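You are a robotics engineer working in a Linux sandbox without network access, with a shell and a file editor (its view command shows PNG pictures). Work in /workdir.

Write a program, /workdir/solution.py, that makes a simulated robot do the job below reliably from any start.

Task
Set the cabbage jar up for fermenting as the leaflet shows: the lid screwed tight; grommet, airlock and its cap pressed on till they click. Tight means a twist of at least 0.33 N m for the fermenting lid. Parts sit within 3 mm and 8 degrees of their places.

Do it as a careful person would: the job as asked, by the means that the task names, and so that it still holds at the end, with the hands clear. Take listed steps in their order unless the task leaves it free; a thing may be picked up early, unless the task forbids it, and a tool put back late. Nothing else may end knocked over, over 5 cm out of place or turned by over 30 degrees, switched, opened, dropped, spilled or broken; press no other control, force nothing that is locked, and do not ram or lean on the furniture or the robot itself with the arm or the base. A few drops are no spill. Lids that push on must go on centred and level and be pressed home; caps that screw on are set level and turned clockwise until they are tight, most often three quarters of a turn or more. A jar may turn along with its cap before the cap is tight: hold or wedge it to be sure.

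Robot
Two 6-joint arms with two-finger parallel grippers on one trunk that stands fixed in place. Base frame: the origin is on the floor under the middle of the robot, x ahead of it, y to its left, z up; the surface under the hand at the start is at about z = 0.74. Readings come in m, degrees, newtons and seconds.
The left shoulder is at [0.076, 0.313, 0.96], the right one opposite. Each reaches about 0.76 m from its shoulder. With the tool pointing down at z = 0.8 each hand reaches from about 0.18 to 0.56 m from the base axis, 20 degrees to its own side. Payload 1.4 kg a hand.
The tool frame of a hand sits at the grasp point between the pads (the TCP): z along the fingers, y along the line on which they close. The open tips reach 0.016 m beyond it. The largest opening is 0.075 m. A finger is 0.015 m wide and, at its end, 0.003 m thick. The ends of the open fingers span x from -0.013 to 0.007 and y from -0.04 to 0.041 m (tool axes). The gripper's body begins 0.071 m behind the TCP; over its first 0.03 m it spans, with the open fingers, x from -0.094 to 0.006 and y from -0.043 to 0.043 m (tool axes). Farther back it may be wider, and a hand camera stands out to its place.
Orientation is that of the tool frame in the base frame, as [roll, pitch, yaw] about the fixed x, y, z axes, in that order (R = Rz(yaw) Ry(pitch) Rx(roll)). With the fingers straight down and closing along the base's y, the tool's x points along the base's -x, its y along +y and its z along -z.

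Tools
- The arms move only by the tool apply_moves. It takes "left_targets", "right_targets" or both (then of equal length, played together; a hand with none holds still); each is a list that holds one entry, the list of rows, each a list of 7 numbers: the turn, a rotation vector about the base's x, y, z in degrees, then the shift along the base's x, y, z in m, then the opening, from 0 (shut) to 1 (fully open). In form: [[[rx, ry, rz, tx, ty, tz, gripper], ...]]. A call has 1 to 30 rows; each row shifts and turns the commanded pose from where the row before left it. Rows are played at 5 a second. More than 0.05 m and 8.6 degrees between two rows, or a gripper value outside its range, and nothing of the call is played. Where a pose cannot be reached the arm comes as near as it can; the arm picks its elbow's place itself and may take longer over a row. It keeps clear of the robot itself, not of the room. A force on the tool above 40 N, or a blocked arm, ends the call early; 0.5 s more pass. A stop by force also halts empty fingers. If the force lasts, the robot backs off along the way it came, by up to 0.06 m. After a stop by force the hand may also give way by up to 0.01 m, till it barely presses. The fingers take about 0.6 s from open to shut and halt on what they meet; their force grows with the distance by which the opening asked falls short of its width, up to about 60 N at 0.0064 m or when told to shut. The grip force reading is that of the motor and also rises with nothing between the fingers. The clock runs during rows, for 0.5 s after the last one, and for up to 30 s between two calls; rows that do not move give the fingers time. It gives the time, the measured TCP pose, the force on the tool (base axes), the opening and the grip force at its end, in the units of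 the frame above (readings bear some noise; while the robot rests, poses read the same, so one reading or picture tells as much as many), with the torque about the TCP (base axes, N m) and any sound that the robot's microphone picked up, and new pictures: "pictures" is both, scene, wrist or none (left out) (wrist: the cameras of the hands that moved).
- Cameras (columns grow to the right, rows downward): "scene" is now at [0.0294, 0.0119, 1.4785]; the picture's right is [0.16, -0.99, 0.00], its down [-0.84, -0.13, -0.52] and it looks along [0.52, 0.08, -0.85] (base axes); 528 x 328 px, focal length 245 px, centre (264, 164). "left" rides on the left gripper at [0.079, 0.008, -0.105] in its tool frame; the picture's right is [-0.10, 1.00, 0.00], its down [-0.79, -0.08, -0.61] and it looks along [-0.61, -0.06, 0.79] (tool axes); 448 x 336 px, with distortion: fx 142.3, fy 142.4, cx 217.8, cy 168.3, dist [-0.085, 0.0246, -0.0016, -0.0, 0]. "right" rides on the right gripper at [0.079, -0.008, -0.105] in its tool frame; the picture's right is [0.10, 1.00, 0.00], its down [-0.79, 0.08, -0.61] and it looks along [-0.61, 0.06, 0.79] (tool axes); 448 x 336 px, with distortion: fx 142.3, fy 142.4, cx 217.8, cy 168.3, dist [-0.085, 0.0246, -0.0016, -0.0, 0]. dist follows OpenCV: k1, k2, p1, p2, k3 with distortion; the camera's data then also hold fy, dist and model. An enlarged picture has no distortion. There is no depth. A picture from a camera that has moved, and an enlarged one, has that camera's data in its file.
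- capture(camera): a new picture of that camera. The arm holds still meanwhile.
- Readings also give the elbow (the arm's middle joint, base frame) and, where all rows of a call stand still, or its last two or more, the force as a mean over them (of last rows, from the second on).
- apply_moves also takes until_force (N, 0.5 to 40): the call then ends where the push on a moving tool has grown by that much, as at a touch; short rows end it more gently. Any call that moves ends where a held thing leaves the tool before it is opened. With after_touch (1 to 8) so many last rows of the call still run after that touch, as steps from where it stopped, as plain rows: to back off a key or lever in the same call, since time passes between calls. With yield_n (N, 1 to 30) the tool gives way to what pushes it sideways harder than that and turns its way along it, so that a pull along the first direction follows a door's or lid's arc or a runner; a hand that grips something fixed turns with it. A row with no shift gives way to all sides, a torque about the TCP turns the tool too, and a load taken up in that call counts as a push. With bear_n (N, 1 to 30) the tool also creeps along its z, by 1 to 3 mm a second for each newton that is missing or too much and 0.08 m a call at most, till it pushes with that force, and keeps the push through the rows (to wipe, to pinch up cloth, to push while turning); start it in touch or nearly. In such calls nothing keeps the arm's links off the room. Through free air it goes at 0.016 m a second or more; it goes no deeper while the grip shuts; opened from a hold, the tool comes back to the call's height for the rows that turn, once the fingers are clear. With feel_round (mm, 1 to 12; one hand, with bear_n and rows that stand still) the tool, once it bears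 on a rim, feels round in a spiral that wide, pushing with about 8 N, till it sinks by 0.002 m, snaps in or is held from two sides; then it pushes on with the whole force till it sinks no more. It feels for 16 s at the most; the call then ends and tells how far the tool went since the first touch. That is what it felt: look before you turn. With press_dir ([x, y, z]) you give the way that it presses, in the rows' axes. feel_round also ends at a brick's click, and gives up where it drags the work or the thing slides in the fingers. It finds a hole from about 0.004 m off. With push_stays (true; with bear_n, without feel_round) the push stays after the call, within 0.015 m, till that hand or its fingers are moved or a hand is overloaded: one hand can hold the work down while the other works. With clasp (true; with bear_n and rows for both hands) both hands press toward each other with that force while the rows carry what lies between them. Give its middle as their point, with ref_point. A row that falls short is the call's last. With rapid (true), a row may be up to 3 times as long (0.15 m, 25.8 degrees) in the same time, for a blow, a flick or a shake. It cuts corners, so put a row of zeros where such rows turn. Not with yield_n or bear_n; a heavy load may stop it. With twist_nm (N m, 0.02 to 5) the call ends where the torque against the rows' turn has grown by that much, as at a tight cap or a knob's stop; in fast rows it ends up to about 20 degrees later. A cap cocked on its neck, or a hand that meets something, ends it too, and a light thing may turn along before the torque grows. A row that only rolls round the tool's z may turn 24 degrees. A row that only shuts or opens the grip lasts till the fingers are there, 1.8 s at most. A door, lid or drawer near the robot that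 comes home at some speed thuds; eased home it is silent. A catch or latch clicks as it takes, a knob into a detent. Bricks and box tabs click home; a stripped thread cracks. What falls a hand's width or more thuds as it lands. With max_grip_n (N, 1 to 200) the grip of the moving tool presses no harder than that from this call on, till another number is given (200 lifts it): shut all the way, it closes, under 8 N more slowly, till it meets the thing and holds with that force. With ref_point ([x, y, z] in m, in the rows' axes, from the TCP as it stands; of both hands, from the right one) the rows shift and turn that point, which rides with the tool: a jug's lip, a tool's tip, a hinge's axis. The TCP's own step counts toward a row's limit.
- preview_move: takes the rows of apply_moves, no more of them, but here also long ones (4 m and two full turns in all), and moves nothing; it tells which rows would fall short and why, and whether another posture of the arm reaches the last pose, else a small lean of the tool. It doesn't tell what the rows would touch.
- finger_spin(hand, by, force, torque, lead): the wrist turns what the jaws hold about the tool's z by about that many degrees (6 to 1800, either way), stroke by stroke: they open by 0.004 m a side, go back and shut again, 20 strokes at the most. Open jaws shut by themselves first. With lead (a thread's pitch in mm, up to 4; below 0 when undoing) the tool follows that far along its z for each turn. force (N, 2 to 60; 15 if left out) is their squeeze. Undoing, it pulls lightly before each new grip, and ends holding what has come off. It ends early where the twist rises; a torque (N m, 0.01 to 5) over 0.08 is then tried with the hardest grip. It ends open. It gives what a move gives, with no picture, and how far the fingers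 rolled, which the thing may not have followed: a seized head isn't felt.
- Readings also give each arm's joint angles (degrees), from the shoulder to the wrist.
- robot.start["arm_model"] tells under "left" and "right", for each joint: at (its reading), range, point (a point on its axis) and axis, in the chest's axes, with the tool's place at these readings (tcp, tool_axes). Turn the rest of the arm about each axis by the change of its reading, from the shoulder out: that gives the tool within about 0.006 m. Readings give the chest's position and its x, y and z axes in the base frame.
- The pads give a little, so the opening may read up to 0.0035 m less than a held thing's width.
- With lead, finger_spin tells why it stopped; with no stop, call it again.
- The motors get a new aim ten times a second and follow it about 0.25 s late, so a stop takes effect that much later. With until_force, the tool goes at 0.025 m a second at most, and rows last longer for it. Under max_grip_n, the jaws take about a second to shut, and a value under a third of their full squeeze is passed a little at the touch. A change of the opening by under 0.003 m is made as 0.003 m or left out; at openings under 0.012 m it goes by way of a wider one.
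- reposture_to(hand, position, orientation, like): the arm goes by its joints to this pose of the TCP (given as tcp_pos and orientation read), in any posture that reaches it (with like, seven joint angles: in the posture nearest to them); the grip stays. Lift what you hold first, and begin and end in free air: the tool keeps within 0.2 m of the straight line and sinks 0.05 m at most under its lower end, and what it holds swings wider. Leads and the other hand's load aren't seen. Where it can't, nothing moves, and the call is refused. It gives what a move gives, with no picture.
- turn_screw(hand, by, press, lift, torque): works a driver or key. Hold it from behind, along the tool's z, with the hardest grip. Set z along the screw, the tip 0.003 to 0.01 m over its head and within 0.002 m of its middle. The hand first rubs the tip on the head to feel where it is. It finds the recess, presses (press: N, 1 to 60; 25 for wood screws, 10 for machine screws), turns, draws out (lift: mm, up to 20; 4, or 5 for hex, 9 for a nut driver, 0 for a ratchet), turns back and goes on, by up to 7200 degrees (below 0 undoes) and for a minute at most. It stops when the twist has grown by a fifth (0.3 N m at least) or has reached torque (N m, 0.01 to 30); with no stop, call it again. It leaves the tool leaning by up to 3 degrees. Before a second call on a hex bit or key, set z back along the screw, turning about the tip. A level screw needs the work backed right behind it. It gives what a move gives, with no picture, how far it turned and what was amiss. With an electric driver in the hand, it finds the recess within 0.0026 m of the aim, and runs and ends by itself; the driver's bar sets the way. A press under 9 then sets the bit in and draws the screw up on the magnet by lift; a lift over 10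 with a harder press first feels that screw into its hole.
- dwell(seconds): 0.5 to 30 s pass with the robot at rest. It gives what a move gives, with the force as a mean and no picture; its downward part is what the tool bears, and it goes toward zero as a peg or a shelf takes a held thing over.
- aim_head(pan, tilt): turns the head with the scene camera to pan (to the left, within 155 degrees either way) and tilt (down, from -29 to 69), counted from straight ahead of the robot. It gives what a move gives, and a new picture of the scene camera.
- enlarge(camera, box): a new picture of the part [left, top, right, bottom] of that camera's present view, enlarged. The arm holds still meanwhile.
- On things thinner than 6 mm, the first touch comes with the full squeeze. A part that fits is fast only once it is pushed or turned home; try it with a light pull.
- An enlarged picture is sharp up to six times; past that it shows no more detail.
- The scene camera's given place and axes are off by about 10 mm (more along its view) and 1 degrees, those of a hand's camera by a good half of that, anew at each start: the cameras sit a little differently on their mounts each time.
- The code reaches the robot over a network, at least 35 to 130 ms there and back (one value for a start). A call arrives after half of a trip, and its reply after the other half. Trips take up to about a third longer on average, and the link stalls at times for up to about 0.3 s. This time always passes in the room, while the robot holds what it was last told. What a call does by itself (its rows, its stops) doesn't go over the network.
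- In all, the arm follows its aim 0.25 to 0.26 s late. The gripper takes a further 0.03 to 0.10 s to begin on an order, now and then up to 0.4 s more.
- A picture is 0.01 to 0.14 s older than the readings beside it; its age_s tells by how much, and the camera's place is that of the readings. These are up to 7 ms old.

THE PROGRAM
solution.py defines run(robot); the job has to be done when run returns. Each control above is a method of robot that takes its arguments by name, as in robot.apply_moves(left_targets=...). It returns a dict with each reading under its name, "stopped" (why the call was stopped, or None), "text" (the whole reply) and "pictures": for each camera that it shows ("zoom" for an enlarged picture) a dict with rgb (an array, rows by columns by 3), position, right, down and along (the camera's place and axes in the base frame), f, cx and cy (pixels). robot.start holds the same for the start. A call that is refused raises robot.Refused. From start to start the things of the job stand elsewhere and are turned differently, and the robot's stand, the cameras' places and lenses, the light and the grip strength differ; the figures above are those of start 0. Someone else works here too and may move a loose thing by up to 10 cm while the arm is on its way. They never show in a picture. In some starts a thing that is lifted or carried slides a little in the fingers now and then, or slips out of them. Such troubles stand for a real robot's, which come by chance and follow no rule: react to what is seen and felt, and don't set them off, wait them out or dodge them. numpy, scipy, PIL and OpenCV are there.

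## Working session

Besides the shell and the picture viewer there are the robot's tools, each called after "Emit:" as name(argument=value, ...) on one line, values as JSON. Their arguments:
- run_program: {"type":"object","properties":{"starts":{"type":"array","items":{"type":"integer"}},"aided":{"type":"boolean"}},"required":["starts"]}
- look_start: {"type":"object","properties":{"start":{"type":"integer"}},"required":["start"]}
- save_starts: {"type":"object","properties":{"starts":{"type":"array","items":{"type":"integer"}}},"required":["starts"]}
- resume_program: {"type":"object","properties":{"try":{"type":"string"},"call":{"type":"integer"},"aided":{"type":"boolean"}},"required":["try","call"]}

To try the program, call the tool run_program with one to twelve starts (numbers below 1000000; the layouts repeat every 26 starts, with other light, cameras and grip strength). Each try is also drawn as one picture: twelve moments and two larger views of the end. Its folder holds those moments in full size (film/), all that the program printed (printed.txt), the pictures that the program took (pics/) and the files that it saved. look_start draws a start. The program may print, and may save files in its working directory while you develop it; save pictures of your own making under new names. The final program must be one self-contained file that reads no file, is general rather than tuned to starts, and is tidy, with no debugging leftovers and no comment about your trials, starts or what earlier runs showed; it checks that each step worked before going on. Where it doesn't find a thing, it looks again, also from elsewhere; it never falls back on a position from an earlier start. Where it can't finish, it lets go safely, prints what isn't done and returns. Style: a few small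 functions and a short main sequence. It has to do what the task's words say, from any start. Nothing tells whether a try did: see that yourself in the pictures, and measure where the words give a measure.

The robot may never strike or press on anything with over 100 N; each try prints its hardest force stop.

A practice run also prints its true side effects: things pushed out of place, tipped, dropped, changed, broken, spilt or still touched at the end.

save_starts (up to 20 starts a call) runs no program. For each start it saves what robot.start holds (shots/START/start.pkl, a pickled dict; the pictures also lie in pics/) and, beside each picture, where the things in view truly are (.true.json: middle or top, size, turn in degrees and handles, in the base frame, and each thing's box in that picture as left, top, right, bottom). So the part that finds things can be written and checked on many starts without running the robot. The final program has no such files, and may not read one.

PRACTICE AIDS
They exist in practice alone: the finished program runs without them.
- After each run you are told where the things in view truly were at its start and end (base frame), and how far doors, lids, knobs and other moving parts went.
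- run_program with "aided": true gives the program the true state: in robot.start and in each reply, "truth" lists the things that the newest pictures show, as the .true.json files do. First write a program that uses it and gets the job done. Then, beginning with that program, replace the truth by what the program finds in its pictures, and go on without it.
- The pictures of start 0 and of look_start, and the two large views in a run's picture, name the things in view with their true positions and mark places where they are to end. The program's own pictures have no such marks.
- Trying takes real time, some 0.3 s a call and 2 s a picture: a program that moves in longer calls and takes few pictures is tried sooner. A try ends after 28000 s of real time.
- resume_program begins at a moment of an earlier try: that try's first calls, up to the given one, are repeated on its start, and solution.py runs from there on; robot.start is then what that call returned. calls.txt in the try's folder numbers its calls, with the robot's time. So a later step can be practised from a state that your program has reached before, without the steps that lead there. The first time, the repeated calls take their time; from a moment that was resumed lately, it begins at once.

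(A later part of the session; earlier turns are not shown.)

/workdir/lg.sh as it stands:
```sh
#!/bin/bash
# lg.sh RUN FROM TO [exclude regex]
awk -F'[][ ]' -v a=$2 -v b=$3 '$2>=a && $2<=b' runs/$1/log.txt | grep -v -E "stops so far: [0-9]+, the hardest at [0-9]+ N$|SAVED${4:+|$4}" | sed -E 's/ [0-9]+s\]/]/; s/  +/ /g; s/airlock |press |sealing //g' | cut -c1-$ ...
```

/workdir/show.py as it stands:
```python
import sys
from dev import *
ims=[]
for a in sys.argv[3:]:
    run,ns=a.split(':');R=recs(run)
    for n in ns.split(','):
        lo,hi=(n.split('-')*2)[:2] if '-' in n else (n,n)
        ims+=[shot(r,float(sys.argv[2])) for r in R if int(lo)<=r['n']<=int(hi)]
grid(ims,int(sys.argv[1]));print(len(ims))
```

Emit:
run_program(starts=[50,31,48,43,66,44,68,70,69,76], aided=true)

```text
start 50: the program ran to its end; ended at 1403 s after 768 calls; force stops 0; side effects: none; picture: runs/042_start50/film.png
truly, at the start (base frame, m): cabbage jar middle [0.433, 0.133, 0.811], turned -94.0 degrees; press disc middle [0.492, 0.266, 0.768], turned -111.0 degrees; stoneware weight middle [0.587, 0.247, 0.764], turned 127.0 degrees; sealing ring middle [0.447, 0.36, 0.76], turned -90.0 degrees; airlock float middle [0.639, -0.106, 0.752], turned 53.0 degrees; fermenting lid middle [0.559, 0.424, 0.763], turned 60.0 degrees; rubber grommet middle [0.601, 0.071, 0.752], turned -146.0 degrees; airlock body middle [0.413, 0.019, 0.766], turned 36.0 degrees; airlock cap middle [0.423, -0.072, 0.756], turned -7.0 degrees; jar weight board middle [0.502, 0.32, 0.748], turned -90.0 degrees; airlock board middle [0.506, -0.02, 0.753], turned -90.0 degrees; green hose plug middle [0.438, -0.313, 0.756], turned 10.0 degrees; green hose plug middle [0.438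, -0.351, 0.756], turned -15.0 degrees; red hose plug middle [0.438, -0.391, 0.756], turned 5.0 degrees; fermenting jar leaflet middle [0.732, 0.145, 0.873], turned -90.0 degrees
truly, at the end (base frame, m): cabbage jar middle [0.251, -0.013, 0.811], turned -114.0 degrees; press disc middle [0.252, -0.013, 0.86], turned -168.0 degrees; stoneware weight middle [0.252, -0.014, 0.86], turned 74.0 degrees; airlock float middle [0.251, -0.013, 0.959], turned -161.0 degrees; fermenting lid middle [0.251, -0.013, 0.886], turned -25.0 degrees; rubber grommet middle [0.251, -0.013, 0.905], turned 84.0 degrees; airlock body middle [0.251, -0.013, 0.94], turned 75.0 degrees; airlock cap middle [0.251, -0.013, 0.978], turned 0.0 degrees; red hose plug middle [0.438, -0.429, 0.756], turned -19.0 degrees; red hose plug middle [0.438, -0.391, 0.756], turned 5.0 degrees; green hose plug middle [0.438, -0.351, 0.756], turned -15.0 degrees; green hose plug middle [0.438, -0.313, 0.756], turned 10.0 degrees; jar weight board middle [0.502, 0.32, 0.748], turned -90.0 degrees; long hose board middle [0.552, -0.41, 0.744], turned -90.0 degrees; red hose middle [0.576, -0.411, 0.752]; green hose middle [0.576, -0.331, 0.752]
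[768] real 1825 s, 190 views, settle 2.0

start 31: the program ran to its end; ended at 1286 s after 813 calls; force stops 0; side effects: none; picture: runs/042_start31/film.png
truly, at the start (base frame, m): cabbage jar middle [0.424, 0.107, 0.811], turned -176.0 degrees; press disc middle [0.462, 0.22, 0.768], turned -45.0 degrees; stoneware weight middle [0.557, 0.225, 0.764], turned -90.0 degrees; sealing ring middle [0.447, 0.31, 0.76], turned -90.0 degrees; airlock float middle [0.621, -0.082, 0.759], turned -83.0 degrees; fermenting lid middle [0.552, 0.31, 0.766], turned -90.0 degrees; rubber grommet middle [0.387, -0.029, 0.751], turned 26.0 degrees; airlock body middle [0.466, -0.078, 0.766], turned 21.0 degrees; airlock cap middle [0.515, 0.012, 0.754], turned 9.0 degrees; black hose plug middle [0.438, 0.583, 0.756], turned -37.0 degrees; black hose plug middle [0.438, 0.621, 0.756], turned 36.0 degrees; airlock board middle [0.502, -0.07, 0.753], turned -90.0 degrees; yellow hose plug middle [0.438, 0.659, 0.756], turned -13.0 degrees; yellow hose plug middle [0.438, 0.697, 0.756], turned 13.0 degrees; black hose middle [0.542, 0.602, 0.753]; green hose plug middle [0.438, -0.363, 0.756], turned 10.0 degrees
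truly, at the end (base frame, m): cabbage jar middle [0.241, -0.025, 0.811], turned 167.0 degrees; press disc middle [0.243, -0.025, 0.86], turned -82.0 degrees; stoneware weight middle [0.243, -0.024, 0.86], turned -158.0 degrees; airlock float middle [0.237, -0.025, 0.959], turned 21.0 degrees; fermenting lid middle [0.241, -0.025, 0.886], turned -147.0 degrees; rubber grommet middle [0.241, -0.025, 0.905], turned 20.0 degrees; airlock body middle [0.241, -0.025, 0.94], turned -120.0 degrees; airlock cap middle [0.515, 0.012, 0.754], turned 8.0 degrees; red hose plug middle [0.438, -0.441, 0.756], turned 5.0 degrees; green hose plug middle [0.438, -0.401, 0.756], turned -15.0 degrees; red hose plug middle [0.438, -0.479, 0.756], turned -19.0 degrees; green hose plug middle [0.438, -0.363, 0.756], turned 10.0 degrees; jar weight board middle [0.502, 0.27, 0.748], turned -90.0 degrees; long hose board middle [0.552, -0.46, 0.744], turned -90.0 degrees; red hose middle [0.576, -0.461, 0.752]; green hose middle [0.576, -0.381, 0.752]
[758] airlock float: the airlock float is nowhere to be seen
[810] airlock float: the airlock float is nowhere to be seen
[810] Not done: airlock float, airlock cap
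[813] real 1707 s, 225 views, settle 2.0

start 48: the program ran to its end; ended at 1298 s after 839 calls; force stops 0; side effects: none; picture: runs/042_start48/film.png
truly, at the start (base frame, m): cabbage jar middle [0.47, -0.014, 0.811], turned 171.0 degrees; press disc middle [0.497, 0.125, 0.768], turned -90.0 degrees; stoneware weight middle [0.631, 0.071, 0.762], turned -162.0 degrees; sealing ring middle [0.497, 0.21, 0.76], turned -90.0 degrees; airlock float middle [0.434, -0.122, 0.758], turned 160.0 degrees; fermenting lid middle [0.593, 0.173, 0.766], turned -93.0 degrees; rubber grommet middle [0.488, -0.107, 0.759], turned 52.0 degrees; airlock body middle [0.626, -0.238, 0.766], turned -62.0 degrees; airlock cap middle [0.524, -0.24, 0.756], turned 49.0 degrees; black hose plug middle [0.488, 0.483, 0.756], turned -37.0 degrees; black hose plug middle [0.488, 0.521, 0.756], turned 36.0 degrees; yellow hose plug middle [0.488, 0.559, 0.756], turned -13.0 degrees; yellow hose plug middle [0.488, 0.597, 0.756], turned 13.0 degrees; airlock board middle [0.552, -0.17, 0.753], turned -90.0 degrees; black hose middle [0.592, 0.502, 0.753]; short hose board middle [0.602, 0.54, 0.744], turned -90.0 degrees
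truly, at the end (base frame, m): cabbage jar middle [0.256, -0.006, 0.811], turned 157.0 degrees; press disc middle [0.257, -0.003, 0.86], turned -113.0 degrees; stoneware weight middle [0.257, -0.003, 0.86], turned 90.0 degrees; sealing ring middle [0.256, -0.006, 0.881], turned -137.0 degrees; airlock float middle [0.256, -0.007, 0.959], turned -154.0 degrees; fermenting lid middle [0.256, -0.006, 0.886], turned -148.0 degrees; rubber grommet middle [0.256, -0.006, 0.905], turned 59.0 degrees; airlock body middle [0.256, -0.006, 0.94], turned -89.0 degrees; airlock cap middle [0.256, -0.006, 0.978], turned 106.0 degrees; green hose plug middle [0.488, -0.463, 0.756], turned 10.0 degrees; green hose plug middle [0.488, -0.501, 0.756], turned -15.0 degrees; black hose plug middle [0.488, 0.483, 0.756], turned -37.0 degrees; black hose plug middle [0.488, 0.521, 0.756], turned 36.0 degrees; red hose plug middle [0.488, -0.541, 0.756], turned 5.0 degrees; yellow hose plug middle [0.488, 0.559, 0.756], turned -13.0 degrees; red hose plug middle [0.488, -0.579, 0.756], turned -19.0 degrees
[257] weight: the arm does not get where it is sent
[839] real 1758 s, 194 views, settle 2.0

start 43: the program ran to its end; ended at 1529 s after 966 calls; force stops 1, the hardest at 40 N; side effects: none; picture: runs/042_start43/film.png
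truly, at the start (base frame, m): cabbage jar middle [0.48, 0.049, 0.811], turned -95.0 degrees; press disc middle [0.447, 0.175, 0.768], turned -90.0 degrees; stoneware weight middle [0.569, 0.177, 0.764], turned 83.0 degrees; sealing ring middle [0.447, 0.26, 0.76], turned -90.0 degrees; airlock float middle [0.577, -0.024, 0.752], turned 179.0 degrees; fermenting lid middle [0.553, 0.291, 0.766], turned -81.0 degrees; rubber grommet middle [0.401, -0.142, 0.759], turned -22.0 degrees; airlock body middle [0.503, -0.165, 0.766], turned 134.0 degrees; airlock cap middle [0.501, -0.041, 0.755], turned 129.0 degrees; black hose plug middle [0.438, 0.533, 0.756], turned -37.0 degrees; black hose plug middle [0.438, 0.571, 0.756], turned 36.0 degrees; airlock board middle [0.502, -0.12, 0.753], turned -90.0 degrees; yellow hose plug middle [0.438, 0.609, 0.756], turned -13.0 degrees; yellow hose plug middle [0.438, 0.647, 0.756], turned 13.0 degrees; green hose plug middle [0.438, -0.413, 0.756], turned 10.0 degrees; black hose middle [0.542, 0.552, 0.753]
truly, at the end (base frame, m): cabbage jar middle [0.261, -0.003, 0.811], turned -80.0 degrees; airlock float middle [0.262, 0.0, 0.959], turned -17.0 degrees; fermenting lid middle [0.261, -0.003, 0.886], turned -169.0 degrees; rubber grommet middle [0.261, -0.003, 0.905], turned 17.0 degrees; airlock body middle [0.261, -0.003, 0.94], turned -106.0 degrees; airlock cap middle [0.261, -0.003, 0.978], turned 133.0 degrees; green hose plug middle [0.438, -0.413, 0.756], turned 10.0 degrees; green hose plug middle [0.438, -0.451, 0.756], turned -15.0 degrees; red hose plug middle [0.438, -0.491, 0.756], turned 5.0 degrees; red hose plug middle [0.438, -0.529, 0.756], turned -19.0 degrees; long hose board middle [0.552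, -0.51, 0.744], turned -90.0 degrees; black hose middle [0.542, 0.552, 0.753]; green hose middle [0.576, -0.431, 0.752]; jar weight board middle [0.503, 0.219, 0.748], turned -90.0 degrees; red hose middle [0.576, -0.511, 0.752]; short hose board middle [0.552, 0.59, 0.744], turned -90.0 degrees
[37] jar: the arm does not get where it is sent
[217] sealing ring: stopped in row 3 (left hand): the force on the tool passed its limit at 40 N (the readings are from after the stop); the commanded pose is now the measured one
[243] sealing ring: stopped in row 8 (left hand): the held thing left the tool; the commanded pose is now the measured one
[966] real 2069 s, 226 views, settle 1.3

start 66: the program ran to its end; ended at 1318 s after 741 calls; force stops 0; side effects: kraut bung on the floor; kraut lock on the floor; kraut float on the floor; picture: runs/042_start66/film.png
truly, at the start (base frame, m): cabbage jar middle [0.47, 0.037, 0.811], turned -90.0 degrees; press disc middle [0.447, 0.175, 0.768], turned -90.0 degrees; stoneware weight middle [0.523, 0.171, 0.764], turned 24.0 degrees; sealing ring middle [0.447, 0.26, 0.76], turned -90.0 degrees; airlock float middle [0.493, -0.223, 0.752], turned -175.0 degrees; fermenting lid middle [0.564, 0.288, 0.766], turned 46.0 degrees; rubber grommet middle [0.486, -0.093, 0.759], turned -111.0 degrees; airlock body middle [0.514, -0.157, 0.766], turned 173.0 degrees; airlock cap middle [0.381, -0.118, 0.753], turned -123.0 degrees; jar weight board middle [0.502, 0.22, 0.748], turned -90.0 degrees; airlock board middle [0.502, -0.12, 0.753], turned -90.0 degrees; green hose plug middle [0.438, -0.413, 0.756], turned 10.0 degrees; green hose plug middle [0.438, -0.451, 0.756], turned -15.0 degrees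; red hose plug middle [0.438, -0.491, 0.756], turned 5.0 degrees
truly, at the end (base frame, m): cabbage jar middle [0.281, -0.003, 0.811], turned -119.0 degrees; press disc middle [0.281, -0.003, 0.86], turned -125.0 degrees; stoneware weight middle [0.281, -0.003, 0.86], turned -26.0 degrees; airlock float middle [-0.189, -1.293, 0.019], turned 118.0 degrees; fermenting lid middle [0.281, -0.003, 0.886], turned -2.0 degrees; rubber grommet middle [-0.261, -1.335, 0.017], turned -64.0 degrees; airlock body middle [-0.229, -1.32, 0.017], turned -64.0 degrees; airlock cap middle [0.382, -0.118, 0.752], turned -124.0 degrees; green hose plug middle [0.438, -0.413, 0.756], turned 10.0 degrees; green hose plug middle [0.438, -0.451, 0.756], turned -15.0 degrees; red hose plug middle [0.438, -0.491, 0.756], turned 5.0 degrees; red hose plug middle [0.438, -0.529, 0.756], turned -19.0 degrees; black hose middle [0.542, 0.552, 0.753]; jar weight board middle [0.502, 0.22, 0.748], turned -90.0 degrees; long hose board middle [0.552, -0.51, 0.744], turned -90.0 degrees; short hose board middle [0.552, 0.59, 0.744], turned -90.0 degrees
[436] airlock body: a pose is out of reach
[687] airlock float: the airlock float is nowhere to be seen
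[738] airlock float: the airlock float is nowhere to be seen
[738] Not done: airlock float, airlock cap
[741] real 1761 s, 222 views, settle 1.8

start 44: the program ran to its end; ended at 985 s after 653 calls; force stops 0; side effects: none; picture: runs/042_start44/film.png
truly, at the start (base frame, m): cabbage jar middle [0.482, 0.045, 0.811], turned -90.0 degrees; press disc middle [0.457, 0.167, 0.768], turned 142.0 degrees; stoneware weight middle [0.55, 0.146, 0.764], turned 24.0 degrees; sealing ring middle [0.447, 0.26, 0.76], turned -90.0 degrees; airlock float middle [0.508, -0.134, 0.766], turned -87.0 degrees; fermenting lid middle [0.552, 0.26, 0.766], turned -90.0 degrees; rubber grommet middle [0.619, -0.191, 0.751], turned 178.0 degrees; airlock body middle [0.572, -0.046, 0.766], turned 158.0 degrees; airlock cap middle [0.428, -0.16, 0.756], turned 2.0 degrees; black hose plug middle [0.438, 0.533, 0.756], turned -37.0 degrees; black hose plug middle [0.438, 0.571, 0.756], turned 36.0 degrees; yellow hose plug middle [0.438, 0.609, 0.756], turned -13.0 degrees; airlock board middle [0.502, -0.12, 0.753], turned -90.0 degrees; yellow hose plug middle [0.438, 0.647, 0.756], turned 13.0 degrees; green hose plug middle [0.438, -0.413, 0.756], turned 10.0 degrees; black hose middle [0.542, 0.552, 0.753]
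truly, at the end (base frame, m): cabbage jar middle [0.257, -0.011, 0.811], turned -144.0 degrees; press disc middle [0.257, -0.013, 0.86], turned 89.0 degrees; stoneware weight middle [0.257, -0.012, 0.86], turned -32.0 degrees; airlock float middle [0.257, -0.011, 0.959], turned -50.0 degrees; fermenting lid middle [0.257, -0.011, 0.886], turned 161.0 degrees; rubber grommet middle [0.257, -0.011, 0.905], turned -127.0 degrees; airlock body middle [0.257, -0.011, 0.94], turned -67.0 degrees; airlock cap middle [0.257, -0.011, 0.978], turned 38.0 degrees; green hose plug middle [0.438, -0.413, 0.756], turned 10.0 degrees; green hose plug middle [0.438, -0.451, 0.756], turned -15.0 degrees; red hose plug middle [0.438, -0.491, 0.756], turned 5.0 degrees; red hose plug middle [0.438, -0.529, 0.756], turned -19.0 degrees; long hose board middle [0.552, -0.51, 0.744], turned -90.0 degrees; black hose middle [0.542, 0.552, 0.753]; green hose middle [0.576, -0.431, 0.752]; jar weight board middle [0.502, 0.22, 0.748], turned -90.0 degrees
[653] real 1308 s, 160 views, settle 2.0

start 68: the program ran to its end; ended at 1420 s after 643 calls; force stops 0; side effects: none; picture: runs/042_start68/film.png
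truly, at the start (base frame, m): cabbage jar middle [0.481, 0.09, 0.811], turned -152.0 degrees; press disc middle [0.497, 0.225, 0.768], turned -90.0 degrees; stoneware weight middle [0.571, 0.215, 0.764], turned -121.0 degrees; sealing ring middle [0.497, 0.31, 0.76], turned -90.0 degrees; airlock float middle [0.537, -0.091, 0.766], turned 178.0 degrees; fermenting lid middle [0.596, 0.333, 0.766], turned -38.0 degrees; rubber grommet middle [0.647, -0.121, 0.759], turned -62.0 degrees; airlock body middle [0.447, -0.028, 0.766], turned -66.0 degrees; airlock cap middle [0.441, -0.147, 0.752], turned -52.0 degrees; black hose plug middle [0.488, 0.583, 0.756], turned -37.0 degrees; airlock board middle [0.552, -0.07, 0.753], turned -90.0 degrees; black hose plug middle [0.488, 0.621, 0.756], turned 36.0 degrees; green hose plug middle [0.488, -0.363, 0.756], turned 10.0 degrees; yellow hose plug middle [0.488, 0.659, 0.756], turned -13.0 degrees; green hose plug middle [0.488, -0.401, 0.756], turned -15.0 degrees; yellow hose plug middle [0.488, 0.697, 0.756], turned 13.0 degrees
truly, at the end (base frame, m): cabbage jar middle [0.258, -0.002, 0.811], turned 161.0 degrees; press disc middle [0.255, -0.001, 0.86], turned -155.0 degrees; stoneware weight middle [0.254, 0.0, 0.86], turned 173.0 degrees; airlock float middle [0.537, -0.091, 0.766], turned 178.0 degrees; fermenting lid middle [0.258, -0.002, 0.886], turned -121.0 degrees; rubber grommet middle [0.666, -0.144, 0.752], turned 53.0 degrees; airlock body middle [0.45, -0.031, 0.766], turned -37.0 degrees; airlock cap middle [0.441, -0.147, 0.752], turned -52.0 degrees; green hose plug middle [0.488, -0.401, 0.756], turned -15.0 degrees; red hose plug middle [0.488, -0.441, 0.756], turned 5.0 degrees;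 green hose plug middle [0.488, -0.363, 0.756], turned 10.0 degrees; red hose plug middle [0.488, -0.479, 0.756], turned -19.0 degrees; black hose plug middle [0.488, 0.583, 0.756], turned -37.0 degrees; black hose plug middle [0.488, 0.621, 0.756], turned 36.0 degrees; yellow hose plug middle [0.488, 0.659, 0.756], turned -13.0 degrees; jar weight board middle [0.552, 0.27, 0.748], turned -90.0 degrees
[422] grommet: the grommet has slipped
[444] grommet: no hand can get there
[458] grommet: no hand can get there
[472] grommet: no hand can get there
[486] grommet: no hand can get there
[500] grommet: no hand can get there
[514] grommet: no hand can get there
[528] grommet: no hand can get there
[542] grommet: no hand can get there
[556] grommet: no hand can get there
[570] grommet: no hand can get there
[584] grommet: no hand can get there
[598] grommet: no hand can get there
[612] grommet: no hand can get there
[626] grommet: no hand can get there
[640] grommet: no hand can get there
[640] Not done: grommet, airlock body, airlock float, airlock cap
[643] real 1962 s, 215 views, settle 2.0

start 70: the program ran to its end; ended at 1399 s after 835 calls; force stops 0; side effects: none; picture: runs/042_start70/film.png
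truly, at the start (base frame, m): cabbage jar middle [0.482, 0.045, 0.811], turned -90.0 degrees; press disc middle [0.457, 0.167, 0.768], turned 142.0 degrees; stoneware weight middle [0.55, 0.146, 0.764], turned 24.0 degrees; sealing ring middle [0.447, 0.26, 0.76], turned -90.0 degrees; airlock float middle [0.508, -0.134, 0.766], turned -87.0 degrees; fermenting lid middle [0.552, 0.26, 0.766], turned -90.0 degrees; rubber grommet middle [0.619, -0.191, 0.751], turned 178.0 degrees; airlock body middle [0.572, -0.046, 0.766], turned 158.0 degrees; airlock cap middle [0.428, -0.16, 0.756], turned 2.0 degrees; black hose plug middle [0.438, 0.533, 0.756], turned -37.0 degrees; black hose plug middle [0.438, 0.571, 0.756], turned 36.0 degrees; yellow hose plug middle [0.438, 0.609, 0.756], turned -13.0 degrees; airlock board middle [0.502, -0.12, 0.753], turned -90.0 degrees; yellow hose plug middle [0.438, 0.647, 0.756], turned 13.0 degrees; green hose plug middle [0.438, -0.413, 0.756], turned 10.0 degrees; black hose middle [0.542, 0.552, 0.753]
truly, at the end (base frame, m): cabbage jar middle [0.234, -0.035, 0.811], turned -174.0 degrees; press disc middle [0.233, -0.034, 0.86], turned 45.0 degrees; stoneware weight middle [0.233, -0.033, 0.86], turned -107.0 degrees; airlock float middle [0.233, -0.035, 0.959], turned -35.0 degrees; fermenting lid middle [0.234, -0.035, 0.886], turned 133.0 degrees; rubber grommet middle [0.234, -0.035, 0.905], turned -116.0 degrees; airlock body middle [0.234, -0.035, 0.94], turned 61.0 degrees; airlock cap middle [0.234, -0.035, 0.978], turned 32.0 degrees; green hose plug middle [0.438, -0.413, 0.756], turned 10.0 degrees; green hose plug middle [0.438, -0.451, 0.756], turned -15.0 degrees; red hose plug middle [0.438, -0.491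, 0.756], turned 5.0 degrees; red hose plug middle [0.438, -0.529, 0.756], turned -19.0 degrees; long hose board middle [0.552, -0.51, 0.744], turned -90.0 degrees; black hose middle [0.542, 0.552, 0.753]; jar weight board middle [0.502, 0.22, 0.748], turned -90.0 degrees; green hose middle [0.576, -0.431, 0.752]
[152] weight: stopped in row 7 (left hand): the held thing left the tool; the commanded pose is now the measured one
[298] lid: stopped in row 9 (left hand): the held thing left the tool; the commanded pose is now the measured one
[636] airlock body: stopped in row 8 (left hand): the held thing left the tool; the commanded pose is now the measured one
[835] real 1816 s, 198 views, settle 2.2

start 69: the program ran to its end; ended at 1203 s after 703 calls; force stops 0; side effects: none; picture: runs/042_start69/film.png
truly, at the start (base frame, m): cabbage jar middle [0.48, 0.049, 0.811], turned -95.0 degrees; press disc middle [0.447, 0.175, 0.768], turned -90.0 degrees; stoneware weight middle [0.569, 0.177, 0.764], turned 83.0 degrees; sealing ring middle [0.447, 0.26, 0.76], turned -90.0 degrees; airlock float middle [0.577, -0.024, 0.752], turned 179.0 degrees; fermenting lid middle [0.553, 0.291, 0.766], turned -81.0 degrees; rubber grommet middle [0.401, -0.142, 0.759], turned -22.0 degrees; airlock body middle [0.503, -0.165, 0.766], turned 134.0 degrees; airlock cap middle [0.501, -0.041, 0.755], turned 129.0 degrees; black hose plug middle [0.438, 0.533, 0.756], turned -37.0 degrees; airlock board middle [0.502, -0.12, 0.753], turned -90.0 degrees; black hose plug middle [0.438, 0.571, 0.756], turned 36.0 degrees; yellow hose plug middle [0.438, 0.609, 0.756], turned -13.0 degrees; yellow hose plug middle [0.438, 0.647, 0.756], turned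 13.0 degrees; black hose middle [0.542, 0.552, 0.753]; green hose plug middle [0.438, -0.413, 0.756], turned 10.0 degrees
truly, at the end (base frame, m): cabbage jar middle [0.263, -0.007, 0.811], turned -129.0 degrees; airlock float middle [0.264, -0.007, 0.959], turned -130.0 degrees; fermenting lid middle [0.263, -0.007, 0.886], turned -147.0 degrees; rubber grommet middle [0.263, -0.007, 0.905], turned 7.0 degrees; airlock body middle [0.263, -0.007, 0.94], turned -106.0 degrees; airlock cap middle [0.263, -0.007, 0.978], turned 127.0 degrees; green hose plug middle [0.438, -0.413, 0.756], turned 10.0 degrees; green hose plug middle [0.438, -0.451, 0.756], turned -15.0 degrees; red hose plug middle [0.438, -0.491, 0.756], turned 5.0 degrees; red hose plug middle [0.438, -0.529, 0.756], turned -19.0 degrees; long hose board middle [0.552, -0.51, 0.744], turned -90.0 degrees; black hose middle [0.542, 0.552, 0.753]; green hose middle [0.576, -0.431, 0.752]; jar weight board middle [0.502, 0.22, 0.748], turned -90.0 degrees; red hose middle [0.576, -0.511, 0.752]; short hose board middle [0.552, 0.59, 0.744], turned -90.0 degrees
[703] real 1589 s, 179 views, settle 1.8

start 76: the program ran to its end; ended at 1611 s after 912 calls; force stops 0; side effects: none; picture: runs/042_start76/film.png
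truly, at the start (base frame, m): cabbage jar middle [0.433, 0.133, 0.811], turned -94.0 degrees; press disc middle [0.492, 0.266, 0.768], turned -111.0 degrees; stoneware weight middle [0.587, 0.247, 0.764], turned 127.0 degrees; sealing ring middle [0.447, 0.36, 0.76], turned -90.0 degrees; airlock float middle [0.639, -0.106, 0.752], turned 53.0 degrees; fermenting lid middle [0.559, 0.424, 0.763], turned 60.0 degrees; rubber grommet middle [0.601, 0.071, 0.752], turned -146.0 degrees; airlock body middle [0.413, 0.019, 0.766], turned 36.0 degrees; airlock cap middle [0.423, -0.073, 0.756], turned -7.0 degrees; black hose plug middle [0.438, 0.633, 0.756], turned -37.0 degrees; airlock board middle [0.506, -0.02, 0.753], turned -90.0 degrees; black hose plug middle [0.438, 0.671, 0.756], turned 36.0 degrees; green hose plug middle [0.438, -0.313, 0.756], turned 10.0 degrees; yellow hose plug middle [0.438, 0.709, 0.756], turned -13.0 degrees; green hose plug middle [0.438, -0.351, 0.756], turned -15.0 degrees; jar weight board middle [0.502, 0.32, 0.748], turned -90.0 degrees
truly, at the end (base frame, m): cabbage jar middle [0.253, -0.02, 0.811], turned -118.0 degrees; press disc middle [0.254, -0.021, 0.86], turned -172.0 degrees; stoneware weight middle [0.253, -0.021, 0.86], turned 72.0 degrees; airlock float middle [0.253, -0.018, 0.959], turned -32.0 degrees; fermenting lid middle [0.253, -0.02, 0.886], turned -28.0 degrees; rubber grommet middle [0.253, -0.02, 0.905], turned -122.0 degrees; airlock body middle [0.253, -0.02, 0.94], turned -125.0 degrees; airlock cap middle [0.253, -0.02, 0.978], turned 23.0 degrees; red hose plug middle [0.438, -0.429, 0.756], turned -19.0 degrees; red hose plug middle [0.438, -0.391, 0.756], turned 5.0 degrees; green hose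 plug middle [0.438, -0.351, 0.756], turned -15.0 degrees; green hose plug middle [0.438, -0.313, 0.756], turned 10.0 degrees; jar weight board middle [0.502, 0.32, 0.748], turned -90.0 degrees; long hose board middle [0.552, -0.41, 0.744], turned -90.0 degrees; red hose middle [0.576, -0.411, 0.752]; green hose middle [0.576, -0.331, 0.752]
[417] grommet: the grommet has slipped
[457] grommet: stopped in row 2 (left hand): the held thing left the tool; the commanded pose is now the measured one
[459] grommet: stopped in row 5 (left hand): the held thing left the tool; the commanded pose is now the measured one
[494] grommet: stopped in row 3 (left hand): the held thing left the tool; the commanded pose is now the measured one
[596] airlock body: stopped in row 10 (left hand): the held thing left the tool; the commanded pose is now the measured one
[711] airlock float: no hand can get there
[912] real 2050 s, 232 views, settle 1.9
```

```bash
cd /workdir; n=$(grep "## airlock float" runs/042_start66/log.txt | sed -E 's/\[([0-9]+).*/\1/'); W=170 ./lg.sh 042_start66 $n 660 'see scene' | head -60; echo; W=170 ./lg.sh 042_start31 690 730 'see scene' | head -30
```

```text
[549] ## float disc [0.0 0.0] foot 100 tilt 0 weight [0.0 0.0] foot 104 tilt 0 jar [0.281, -0.003, 0.811]
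[565] see left float q 0.81 step 3.9 err [-6.2 12.2 0.1] tilt 89.8/89
[566] route float right tilt 60 grip 31 4 q [-7.4 53.3 88.5 38.4 61.8 76.4] spare [0.2 0.2 1.0] 42.1s
[571] see right float q 0.84 step 33.9 err [-5.3 14.4 0.9] tilt 93.2/89
[571] see right float q 0.85 step 0.8 err [-5.1 14.7 0.3] tilt 89.3/89
[573] see right float q 0.86 step 0.2 err [-4.9 14.5 0.3] tilt 89.1/89
[576] grasp right float gap 23.8
[578] sight float q 0.88 0.86 moved [ 1.1 -0.4 -1.3] 1.6 deg tilt 90.4
[582] push 0 f [0.5, -2.2, 4.5] t [-0.04, 0.06, -0.01] z 44.0 q5 -107 gap 23.8
[583] push 2 f [-2.1, 0.0, 8.3] t [0.02, -0.04, 0.03] z 43.2 q5 -107 gap 23.8
[600] see right float q 0.84 step 1.7 err [-7.0 10.8 0.9] tilt 0.7/0
[601] route float right tilt 16 grip 31 4 q [ 14.7 13.7 138.6 27.9 108.4 89.0] spare None 25.5s
[604] see right float q 0.78 step 0.6 err [-6.3 10.5 0.8] tilt 0.9/0
[606] see right float q 0.81 step 1.0 err [-5.6 10.1 0.6] tilt 0.4/0
[608] grasp right float gap 23.4
[610] sight float q 0.92 0.92 moved [-1.6 0.2 0.8] 0.5 deg tilt 0.4
[613] see right lid q 0.83 step 2.4 err [-12.6 8.6 0.0] tilt 0.0/0
[613] see right body q 0.66 step 3.2 err [-10.4 11.0 -0.1] tilt 0.0/0
[613] sight float q 0.92 0.92 0.83 0.66 moved [ 0.0 -0.0 -0.1] 0.4 deg tilt 0.8 off [ -1.0 1.9 113.1] TRUE rel [-2.0 2.0] foot 270 tilt 0
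[615] see right lid q 0.75 step 1.2 err [-11.3 10.1 0.1] tilt 0.0/0
[615] see right body q 0.67 step 1.0 err [-10.2 10.2 -0.1] tilt 0.0/0
[615] sight float q 0.93 0.93 0.75 0.67 moved [ 0.4 -0.1 -0.6] 0.3 deg tilt 1.7 off [-0.8 0.5 92.6] TRUE rel [-1.0 1.0] foot 250 tilt 1
[618] see right lid q 0.76 step 0.3 err [-10.5 9.9 0.1] tilt 0.0/0
[618] see right body q 0.65 step 0.1 err [-10.4 10.0 -0.1] tilt 0.0/0
[618] sight float q 0.92 0.92 0.76 0.65 moved [ 0.0 0.0 -0.1] 0.1 deg tilt 1.6 off [ 0.9 1.0 89.4] TRUE rel [0.0 0.0] foot 247 tilt 1
[621] push 0 f [0.4, -1.0, -0.6] t [-0.04, 0.01, -0.01] z 272.2 q5 8 gap 23.4
[625] see right lid q 0.70 step 0.4 err [-10.5 9.7 0.1] tilt 0.0/0
[625] see right body q 0.69 step 0.2 err [-10.5 9.8 -0.1] tilt 0.0/0
[628] let go float [ 0.7 0.8 60.0] TRUE rel [1.0 0.0] foot 217 tilt 1
[631] >> apply_moves heard: pop
[653] MOVED rubber grommet [0.233, -0.42, 0.783] [-0.261, -1.335, 0.017]
[653] >> apply_moves heard: thud, thud, thud

[690] push 0 f [-1.0, -1.3, 0.0] t [0.0, 0.0, 0.02] z 271.4 q5 10 gap 23.5
[692] see right lid q 0.68 step 0.3 err [-3.2 2.9 -0.0] tilt 0.1/0
[692] see right body q 0.72 step 0.2 err [-3.1 3.0 -0.2] tilt 0.1/0
[700] let go float [ 1.1 0.3 59.5] TRUE rel [-1.0 -1.0] foot 218 tilt 3
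```

```bash
cd /workdir; sed -n 626,636p runs/042_start66/calls.txt; awk '$1>=625 && $1<=636' runs/042_start66/lags.txt | cut -d' ' -f1-15; python show.py 3 0.9 042_start66:625-640 042_start31:701-722
```

```text
626 1129.1 s apply_moves
627 1130.3 s apply_moves
628 1130.4 s capture
629 1131.2 s reposture_to
630 1137.8 s apply_moves
631 1140.0 s apply_moves
632 1141.9 s apply_moves
633 1148.5 s apply_moves
634 1148.7 s preview_move
635 1154.8 s apply_moves
636 1155.6 s reposture_to
626 r 2 53.61 15.44 80.16 66.53 93.21 7.81 0.02 1.22 -0.24 0.32 0.03 0.01
627 r 1 53.68 16.72 80.14 66.83 93.22 7.88 0.00 -0.11 -0.10 -0.09 0.13 0.00
631 r 6 53.68 16.67 80.04 66.78 93.19 7.87 0.00 2.29 -13.48 11.20 0.00 0.00
635 r 18 53.74 19.23 66.62 78.37 93.20 7.77 -86.66 -14.09 58.23 -29.29 -2.13 -16.62
10
```

View /workdir/pics/a.png

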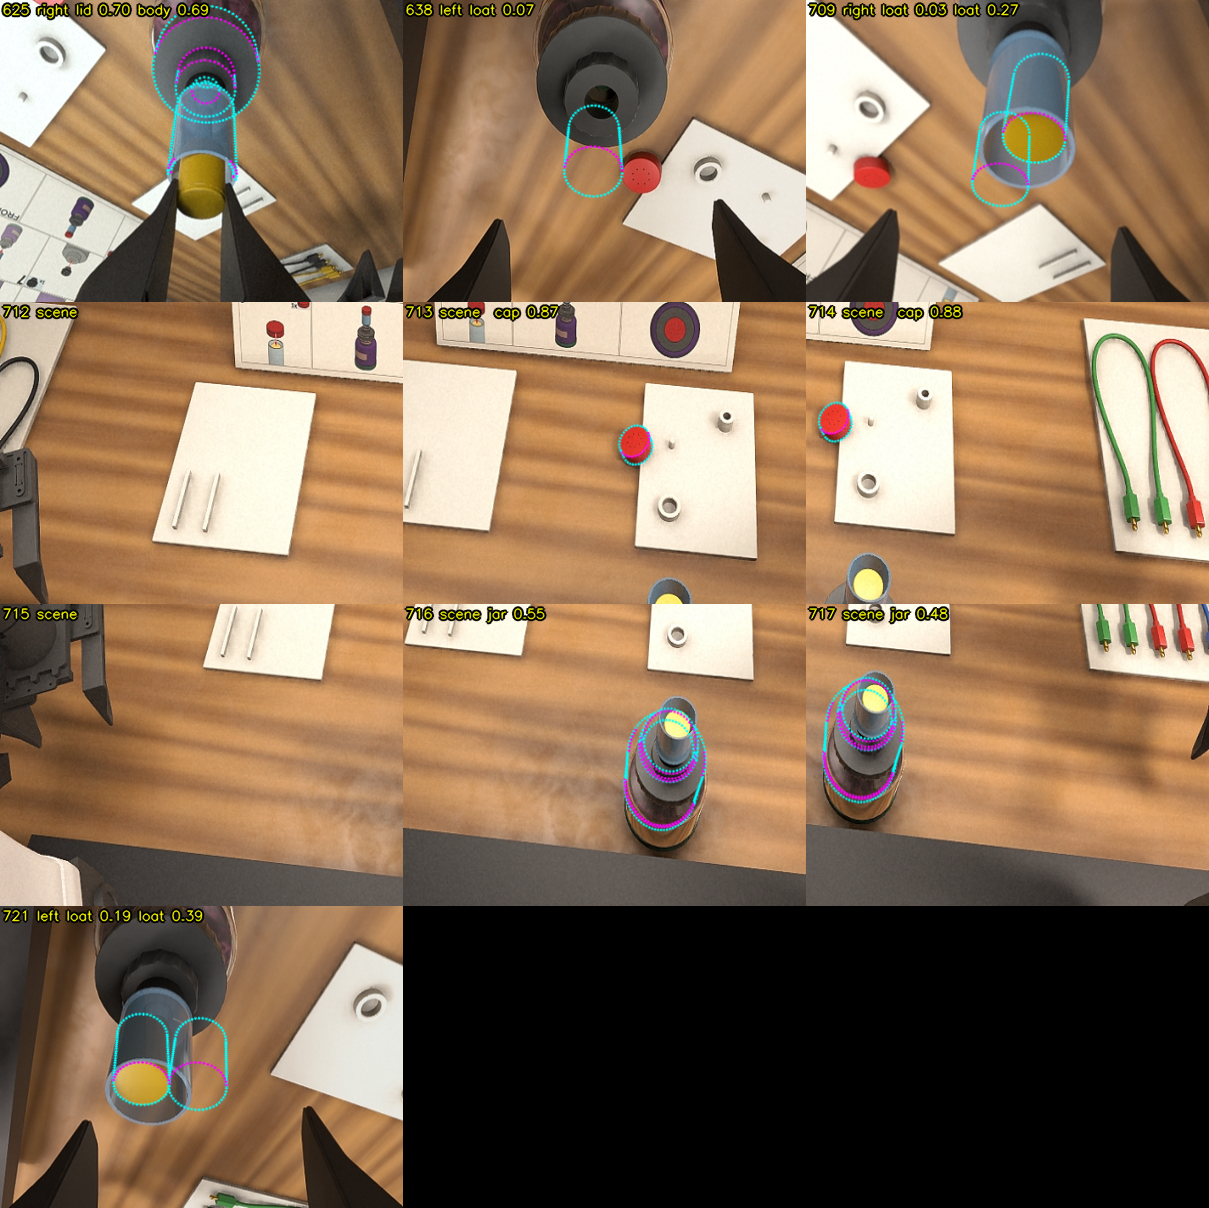

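```bash
cd /workdir; grep -E "MOVED cabbage|##|SEEK" runs/042_start31/log.txt | sed -E 's/disc.*jar/jar/' | cut -c1-120; grep -E "MOVED cabbage" runs/042_start{70,66,76}/log.txt | cut -c1-120; W=170 ./lg.sh 042_start31 665 725 'sight|see right body'| head -24; awk '$1>=699 && $1<=709' runs/042_start31/lags.txt | cut -d' ' -f1-21;  sed -n 699,710p runs/042_start31/calls.txt | tr '\n' ' '
```

```text
[15 24s] ## jar jar [0.424, 0.107, 0.811]
[59 111s] ## press jar [0.261, -0.014, 0.811]
[165 249s] ## weight jar [0.261, -0.014, 0.811]
[276 405s] ## sealing ring jar [0.261, -0.014, 0.811]
[321 466s] ## lid jar [0.261, -0.014, 0.811]
[446 681s] ## grommet jar [0.261, -0.014, 0.811]
[509 767s] ## airlock body jar [0.261, -0.014, 0.811]
[581 889s] ## airlock float jar [0.261, -0.014, 0.811]
[665] route float right tilt 16 grip 31 4 q [ 26.5 16.0 135.4 25.8 105.8 71.4] spare None 3.3s
[668] see right float q 0.79 step 0.5 err [-2.2 5.0 -0.0] tilt 0.8/0
[670] see right float q 0.80 step 0.5 err [-1.9 4.7 -0.1] tilt 1.0/0
[675] grasp right float gap 23.5
[680] see right lid q 0.75 step 3.9 err [-4.3 0.3 -0.1] tilt 0.1/0
[680] see right body q 0.71 step 3.5 err [-2.6 3.4 -0.2] tilt 0.1/0
[684] see right lid q 0.74 step 0.7 err [-3.1 2.9 -0.1] tilt 0.1/0
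[684] see right body q 0.71 step 0.4 err [-2.9 3.2 -0.2] tilt 0.1/0
[688] see right lid q 0.76 step 0.3 err [-3.0 3.0 -0.0] tilt 0.1/0
[688] see right body q 0.71 step 0.1 err [-3.0 3.0 -0.2] tilt 0.1/0
[690] push 0 f [-1.0, -1.3, 0.0] t [0.0, 0.0, 0.02] z 271.4 q5 10 gap 23.5
[692] see right lid q 0.68 step 0.3 err [-3.2 2.9 -0.0] tilt 0.1/0
[692] see right body q 0.72 step 0.2 err [-3.1 3.0 -0.2] tilt 0.1/0
[700] let go float [ 1.1 0.3 59.5] TRUE rel [-1.0 -1.0] foot 218 tilt 3
[717] see scene jar q 0.55 step 0.7 err [16.3 13.6 0.0] tilt 0.1/0
699 r 1 54.24 8.19 91.24 62.03 92.52 10.39 0.00 -0.16 -0.10 0.10 0.12 0.00 0.01 -0.12 -0.05 0.09 0.30 0.00
703 r 6 54.20 8.15 91.20 61.93 92.72 10.37 -0.00 1.63 -12.23 10.62 0.00 0.00 0.02 2.97 -9.25 10.68 0.00 -0.06
708 r 3 54.17 11.41 79.50 73.39 93.11 10.19 0.49 -1.75 3.04 -0.24 -0.79 -0.50 0.73 -2.10 2.82 -0.70 -0.59 -0.18
699 1107.1 s apply_moves 700 1107.2 s capture 701 1108.0 s reposture_to 702 1114.6 s apply_moves 703 1116.8 s apply_moves 704 1118.5 s apply_moves 705 1123.9 s apply_moves 706 1124.1 s preview_move 707 1124.9 s reposture_to 708 1126.5 s apply_moves 709 1126.6 s enlarge 710 1132.6 s apply_moves 
```

```bash
cd /workdir; W=170 ./lg.sh 042_start68 400 445 'see scene' | head -24; grep -E "##|seated (press|weight)|let go (press|weight)" runs/042_start{68,48}/log.txt | sed -E 's/runs.042_start//; s/.log.txt//; s/ [0-9]+s\]/]/; s/  +/ /g; s/airlock |press |sealing //g' | cut -c1-140 | grep -v -E "## (jar|disc|body|float|cap)"; echo; W=170 ./lg.sh 042_start43 200 245 'see scene'; W=170 ./lg.sh 042_start48 235 258 'see '
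```

```text
[410] see right grommet q 0.92 step 2.5 err [ 3.2 -8.6 0.0] tilt 0.8/0
[411] route grommet right tilt 32 grip 17 5 q [17.3 69.9 44.2 33.4 90.1 -0.1] spare None 1.1s
[414] see right grommet q 0.90 step 0.3 err [ 3.0 -8.7 0.0] tilt 0.2/0
[416] see right grommet q 0.94 step 0.0 err [ 3.0 -8.7 0.0] tilt 0.3/0
[419] MOVED rubber grommet [0.647, -0.121, 0.759] [0.657, -0.121, 0.759]
[419] >> apply_moves stopped in row 6 (right hand): the held thing left the tool; the commanded pose is now the measured one
[420] MOVED rubber grommet [0.657, -0.121, 0.759] [0.666, -0.145, 0.752]
[420] grasp right grommet gap 22.1
[422] !! grommet: the grommet has slipped
[428] push 0 f [-0.3, -0.7, 1.4] t [-0.03, 0.07, 0.02] z 29.1 q5 52 gap 22.1
[429] push 2 f [1.6, 0.5, -0.7] t [-0.05, 0.03, 0.02] z 31.3 q5 52 gap 22.1
[444] see right grommet q 0.69 step 7.7 err [ 1.6 -8.1 3.4] tilt 58.5/59
[444] !! grommet: no hand can get there
68:[140] let go disc [ 0.5 -1.8 100.4] TRUE rel [-1.0 0.0] foot 101 tilt 1
68:[149] seated disc 0.6 [ -0.6 -0.2 100.4] tilt 1.0 TRUE rel [-1.0 0.0] foot 100 tilt 0
68:[149] ## weight disc [-1.0 0.0] foot 100 tilt 0 weight [308.0 224.0] foot 8 tilt 0 jar [0.263, -0.009, 0.811]
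68:[195] let go weight [ 0.9 -0.4 103.5] TRUE rel [-1.0 1.0] foot 105 tilt 0
68:[205] seated weight 0.8 [ -0.8 -0.1 105.0] tilt 1.4 TRUE rel [-1.0 0.0] foot 104 tilt 0
68:[205] ## ring disc [-1.0 0.0] foot 100 tilt 0 weight [-1.0 0.0] foot 104 tilt 0 jar [0.263, -0.009, 0.811]
68:[260] ## lid disc [-1.0 0.0] foot 100 tilt 0 weight [-1.0 0.0] foot 104 tilt 0 jar [0.263, -0.009, 0.811]
68:[396] ## grommet disc [-3.0 1.0] foot 100 tilt 0 weight [-4.0 2.0] foot 104 tilt 0 jar [0.258, -0.002, 0.811]
48:[103] let go disc [ 0.5 -1.0 100.1] TRUE rel [-2.0 2.0] foot 102 tilt 2
48:[112] seated disc 2.2 [ -1.8 1.3 100.3] tilt 1.5 TRUE rel [-2.0 2.0] foot 100 tilt 0
48:[112] ## weight disc [-2.0 2.0] foot 100 tilt 0 weight [374.0 79.0] foot 6 tilt 13 jar [0.257, -0.008, 0.811]
48:[167] seated disc 1.3 [-1.3 0.4 99.8] tilt 0.4 TRUE rel [-2.0 2.0] foot 100 tilt 0
48:[216] let go weight [ 1.4 -0.9 104.5] TRUE rel [ 0.0 -1.0] foot 105 tilt 1
48:[225] seated weight 2.1 [ -0.8 -1.9 104.3] tilt 0.5 TRUE rel [-1.0 -1.0] foot 104 tilt 0
48:[233] seated weight 2.4 [ -1.3 -2.0 104.3] tilt 1.0 TRUE rel [1.0 0.0] foot 104 tilt 0
48:[240] let go weight [ 0.8 -0.2 104.8] TRUE rel [3.0 2.0] foot 105 tilt 1
48:[249] seated weight 2.7 [ 2.1 1.6 104.1] tilt 1.5 TRUE rel [2.0 2.0] foot 104 tilt 0
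48:[264] seated weight 3.6 [ 2.8 2.3 105.8] tilt 1.3 TRUE rel [4.0 2.0] foot 104 tilt 0
48:[275] seated weight 3.5 [ 2.6 2.3 106.1] tilt 1.6 TRUE rel [4.0 2.0] foot 104 tilt 0
48:[280] let go weight [ 0.9 0.8 105.3] TRUE rel [3.0 1.0] foot 105 tilt 1
48:[289] seated weight 2.1 [ 2.1 0.4 104.0] tilt 1.7 TRUE rel [2.0 1.0] foot 104 tilt 0
48:[301] seated weight 2.1 [ 2.1 0.4 103.9] tilt 1.4 TRUE rel [2.0 2.0] foot 104 tilt 0
48:[310] let go weight [ 0.8 0.9 103.8] TRUE rel [1.0 2.0] foot 105 tilt 1
48:[319] seated weight 1.1 [ 0.3 1.0 103.7] tilt 1.3 TRUE rel [1.0 2.0] foot 104 tilt 0
48:[319] ## ring disc [1.0 2.0] foot 100 tilt 0 weight [1.0 2.0] foot 104 tilt 0 jar [0.257, -0.008, 0.811]
48:[416] ## lid disc [0.0 1.0] foot 100 tilt 0 weight [0.0 1.0] foot 104 tilt 0 jar [0.257, -0.007, 0.811]
48:[541] ## grommet disc [1.0 4.0] foot 100 tilt 0 weight [1.0 4.0] foot 104 tilt 0 jar [0.256, -0.007, 0.811]

[202] see left ring q 0.89 step 1.7 err [ 0.0 -6.2 -4.0] tilt 0.4/0
[203] route ring left tilt 8 grip 6 4.5 q [ 3.2 41.2 97.3 33.2 92.5 -5.3] spare None 2.1s
[206] see left ring q 0.88 step 1.5 err [-1.3 -5.5 -4.1] tilt 0.7/0
[208] see left ring q 0.88 step 0.4 err [-1.2 -5.3 -4.4] tilt 0.8/0
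[216] >> apply_moves stopped in row 3 (left hand): the force on the tool passed its limit at 40 N (the readings are from after the stop); the commanded pose is now the me
[217] grasp left ring gap 21.0
[217] !! ring: stopped in row 3 (left hand): the force on the tool passed its limit at 40 N (the readings are from after the stop); the commanded pose is now the measured
[232] see left ring q 0.90 step 0.1 err [-2.1 -7.2 -4.1] tilt 0.7/0
[233] route ring left tilt 8 grip 6 4.5 q [ 2.0 36.0 106.5 33.1 100.0 52.3] spare None 2.1s
[236] see left ring q 0.90 step 0.5 err [-2.6 -7.1 -4.0] tilt 0.7/0
[238] see left ring q 0.87 step 0.4 err [-2.9 -7.0 -4.2] tilt 1.0/0
[241] MOVED ring [0.448, 0.262, 0.76] [0.453, 0.269, 0.761]
[241] grasp left ring gap 7.6
[242] MOVED ring [0.453, 0.269, 0.761] [0.445, 0.275, 0.76]
[242] >> apply_moves stopped in row 8 (left hand): the held thing left the tool; the commanded pose is now the measured one
[243] !! ring: stopped in row 8 (left hand): the held thing left the tool; the commanded pose is now the measured one
[239] push 0 f [-0.2, 0.0, 1.2] t [0.01, 0.02, 0.01] z 142.8 q5 -7 gap 25.0
[240] let go weight [ 0.8 -0.2 104.8] TRUE rel [3.0 2.0] foot 105 tilt 1
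[249] seated weight 2.7 [ 2.1 1.6 104.1] tilt 1.5 TRUE rel [2.0 2.0] foot 104 tilt 0
[250] route weight left tilt 16 grip 28 5 q [ 55.3 18.3 105.3 43.1 88.2 -7.5] spare None 1.6s
[257] grasp left weight gap 35.7
[257] !! weight: the arm does not get where it is sent
```

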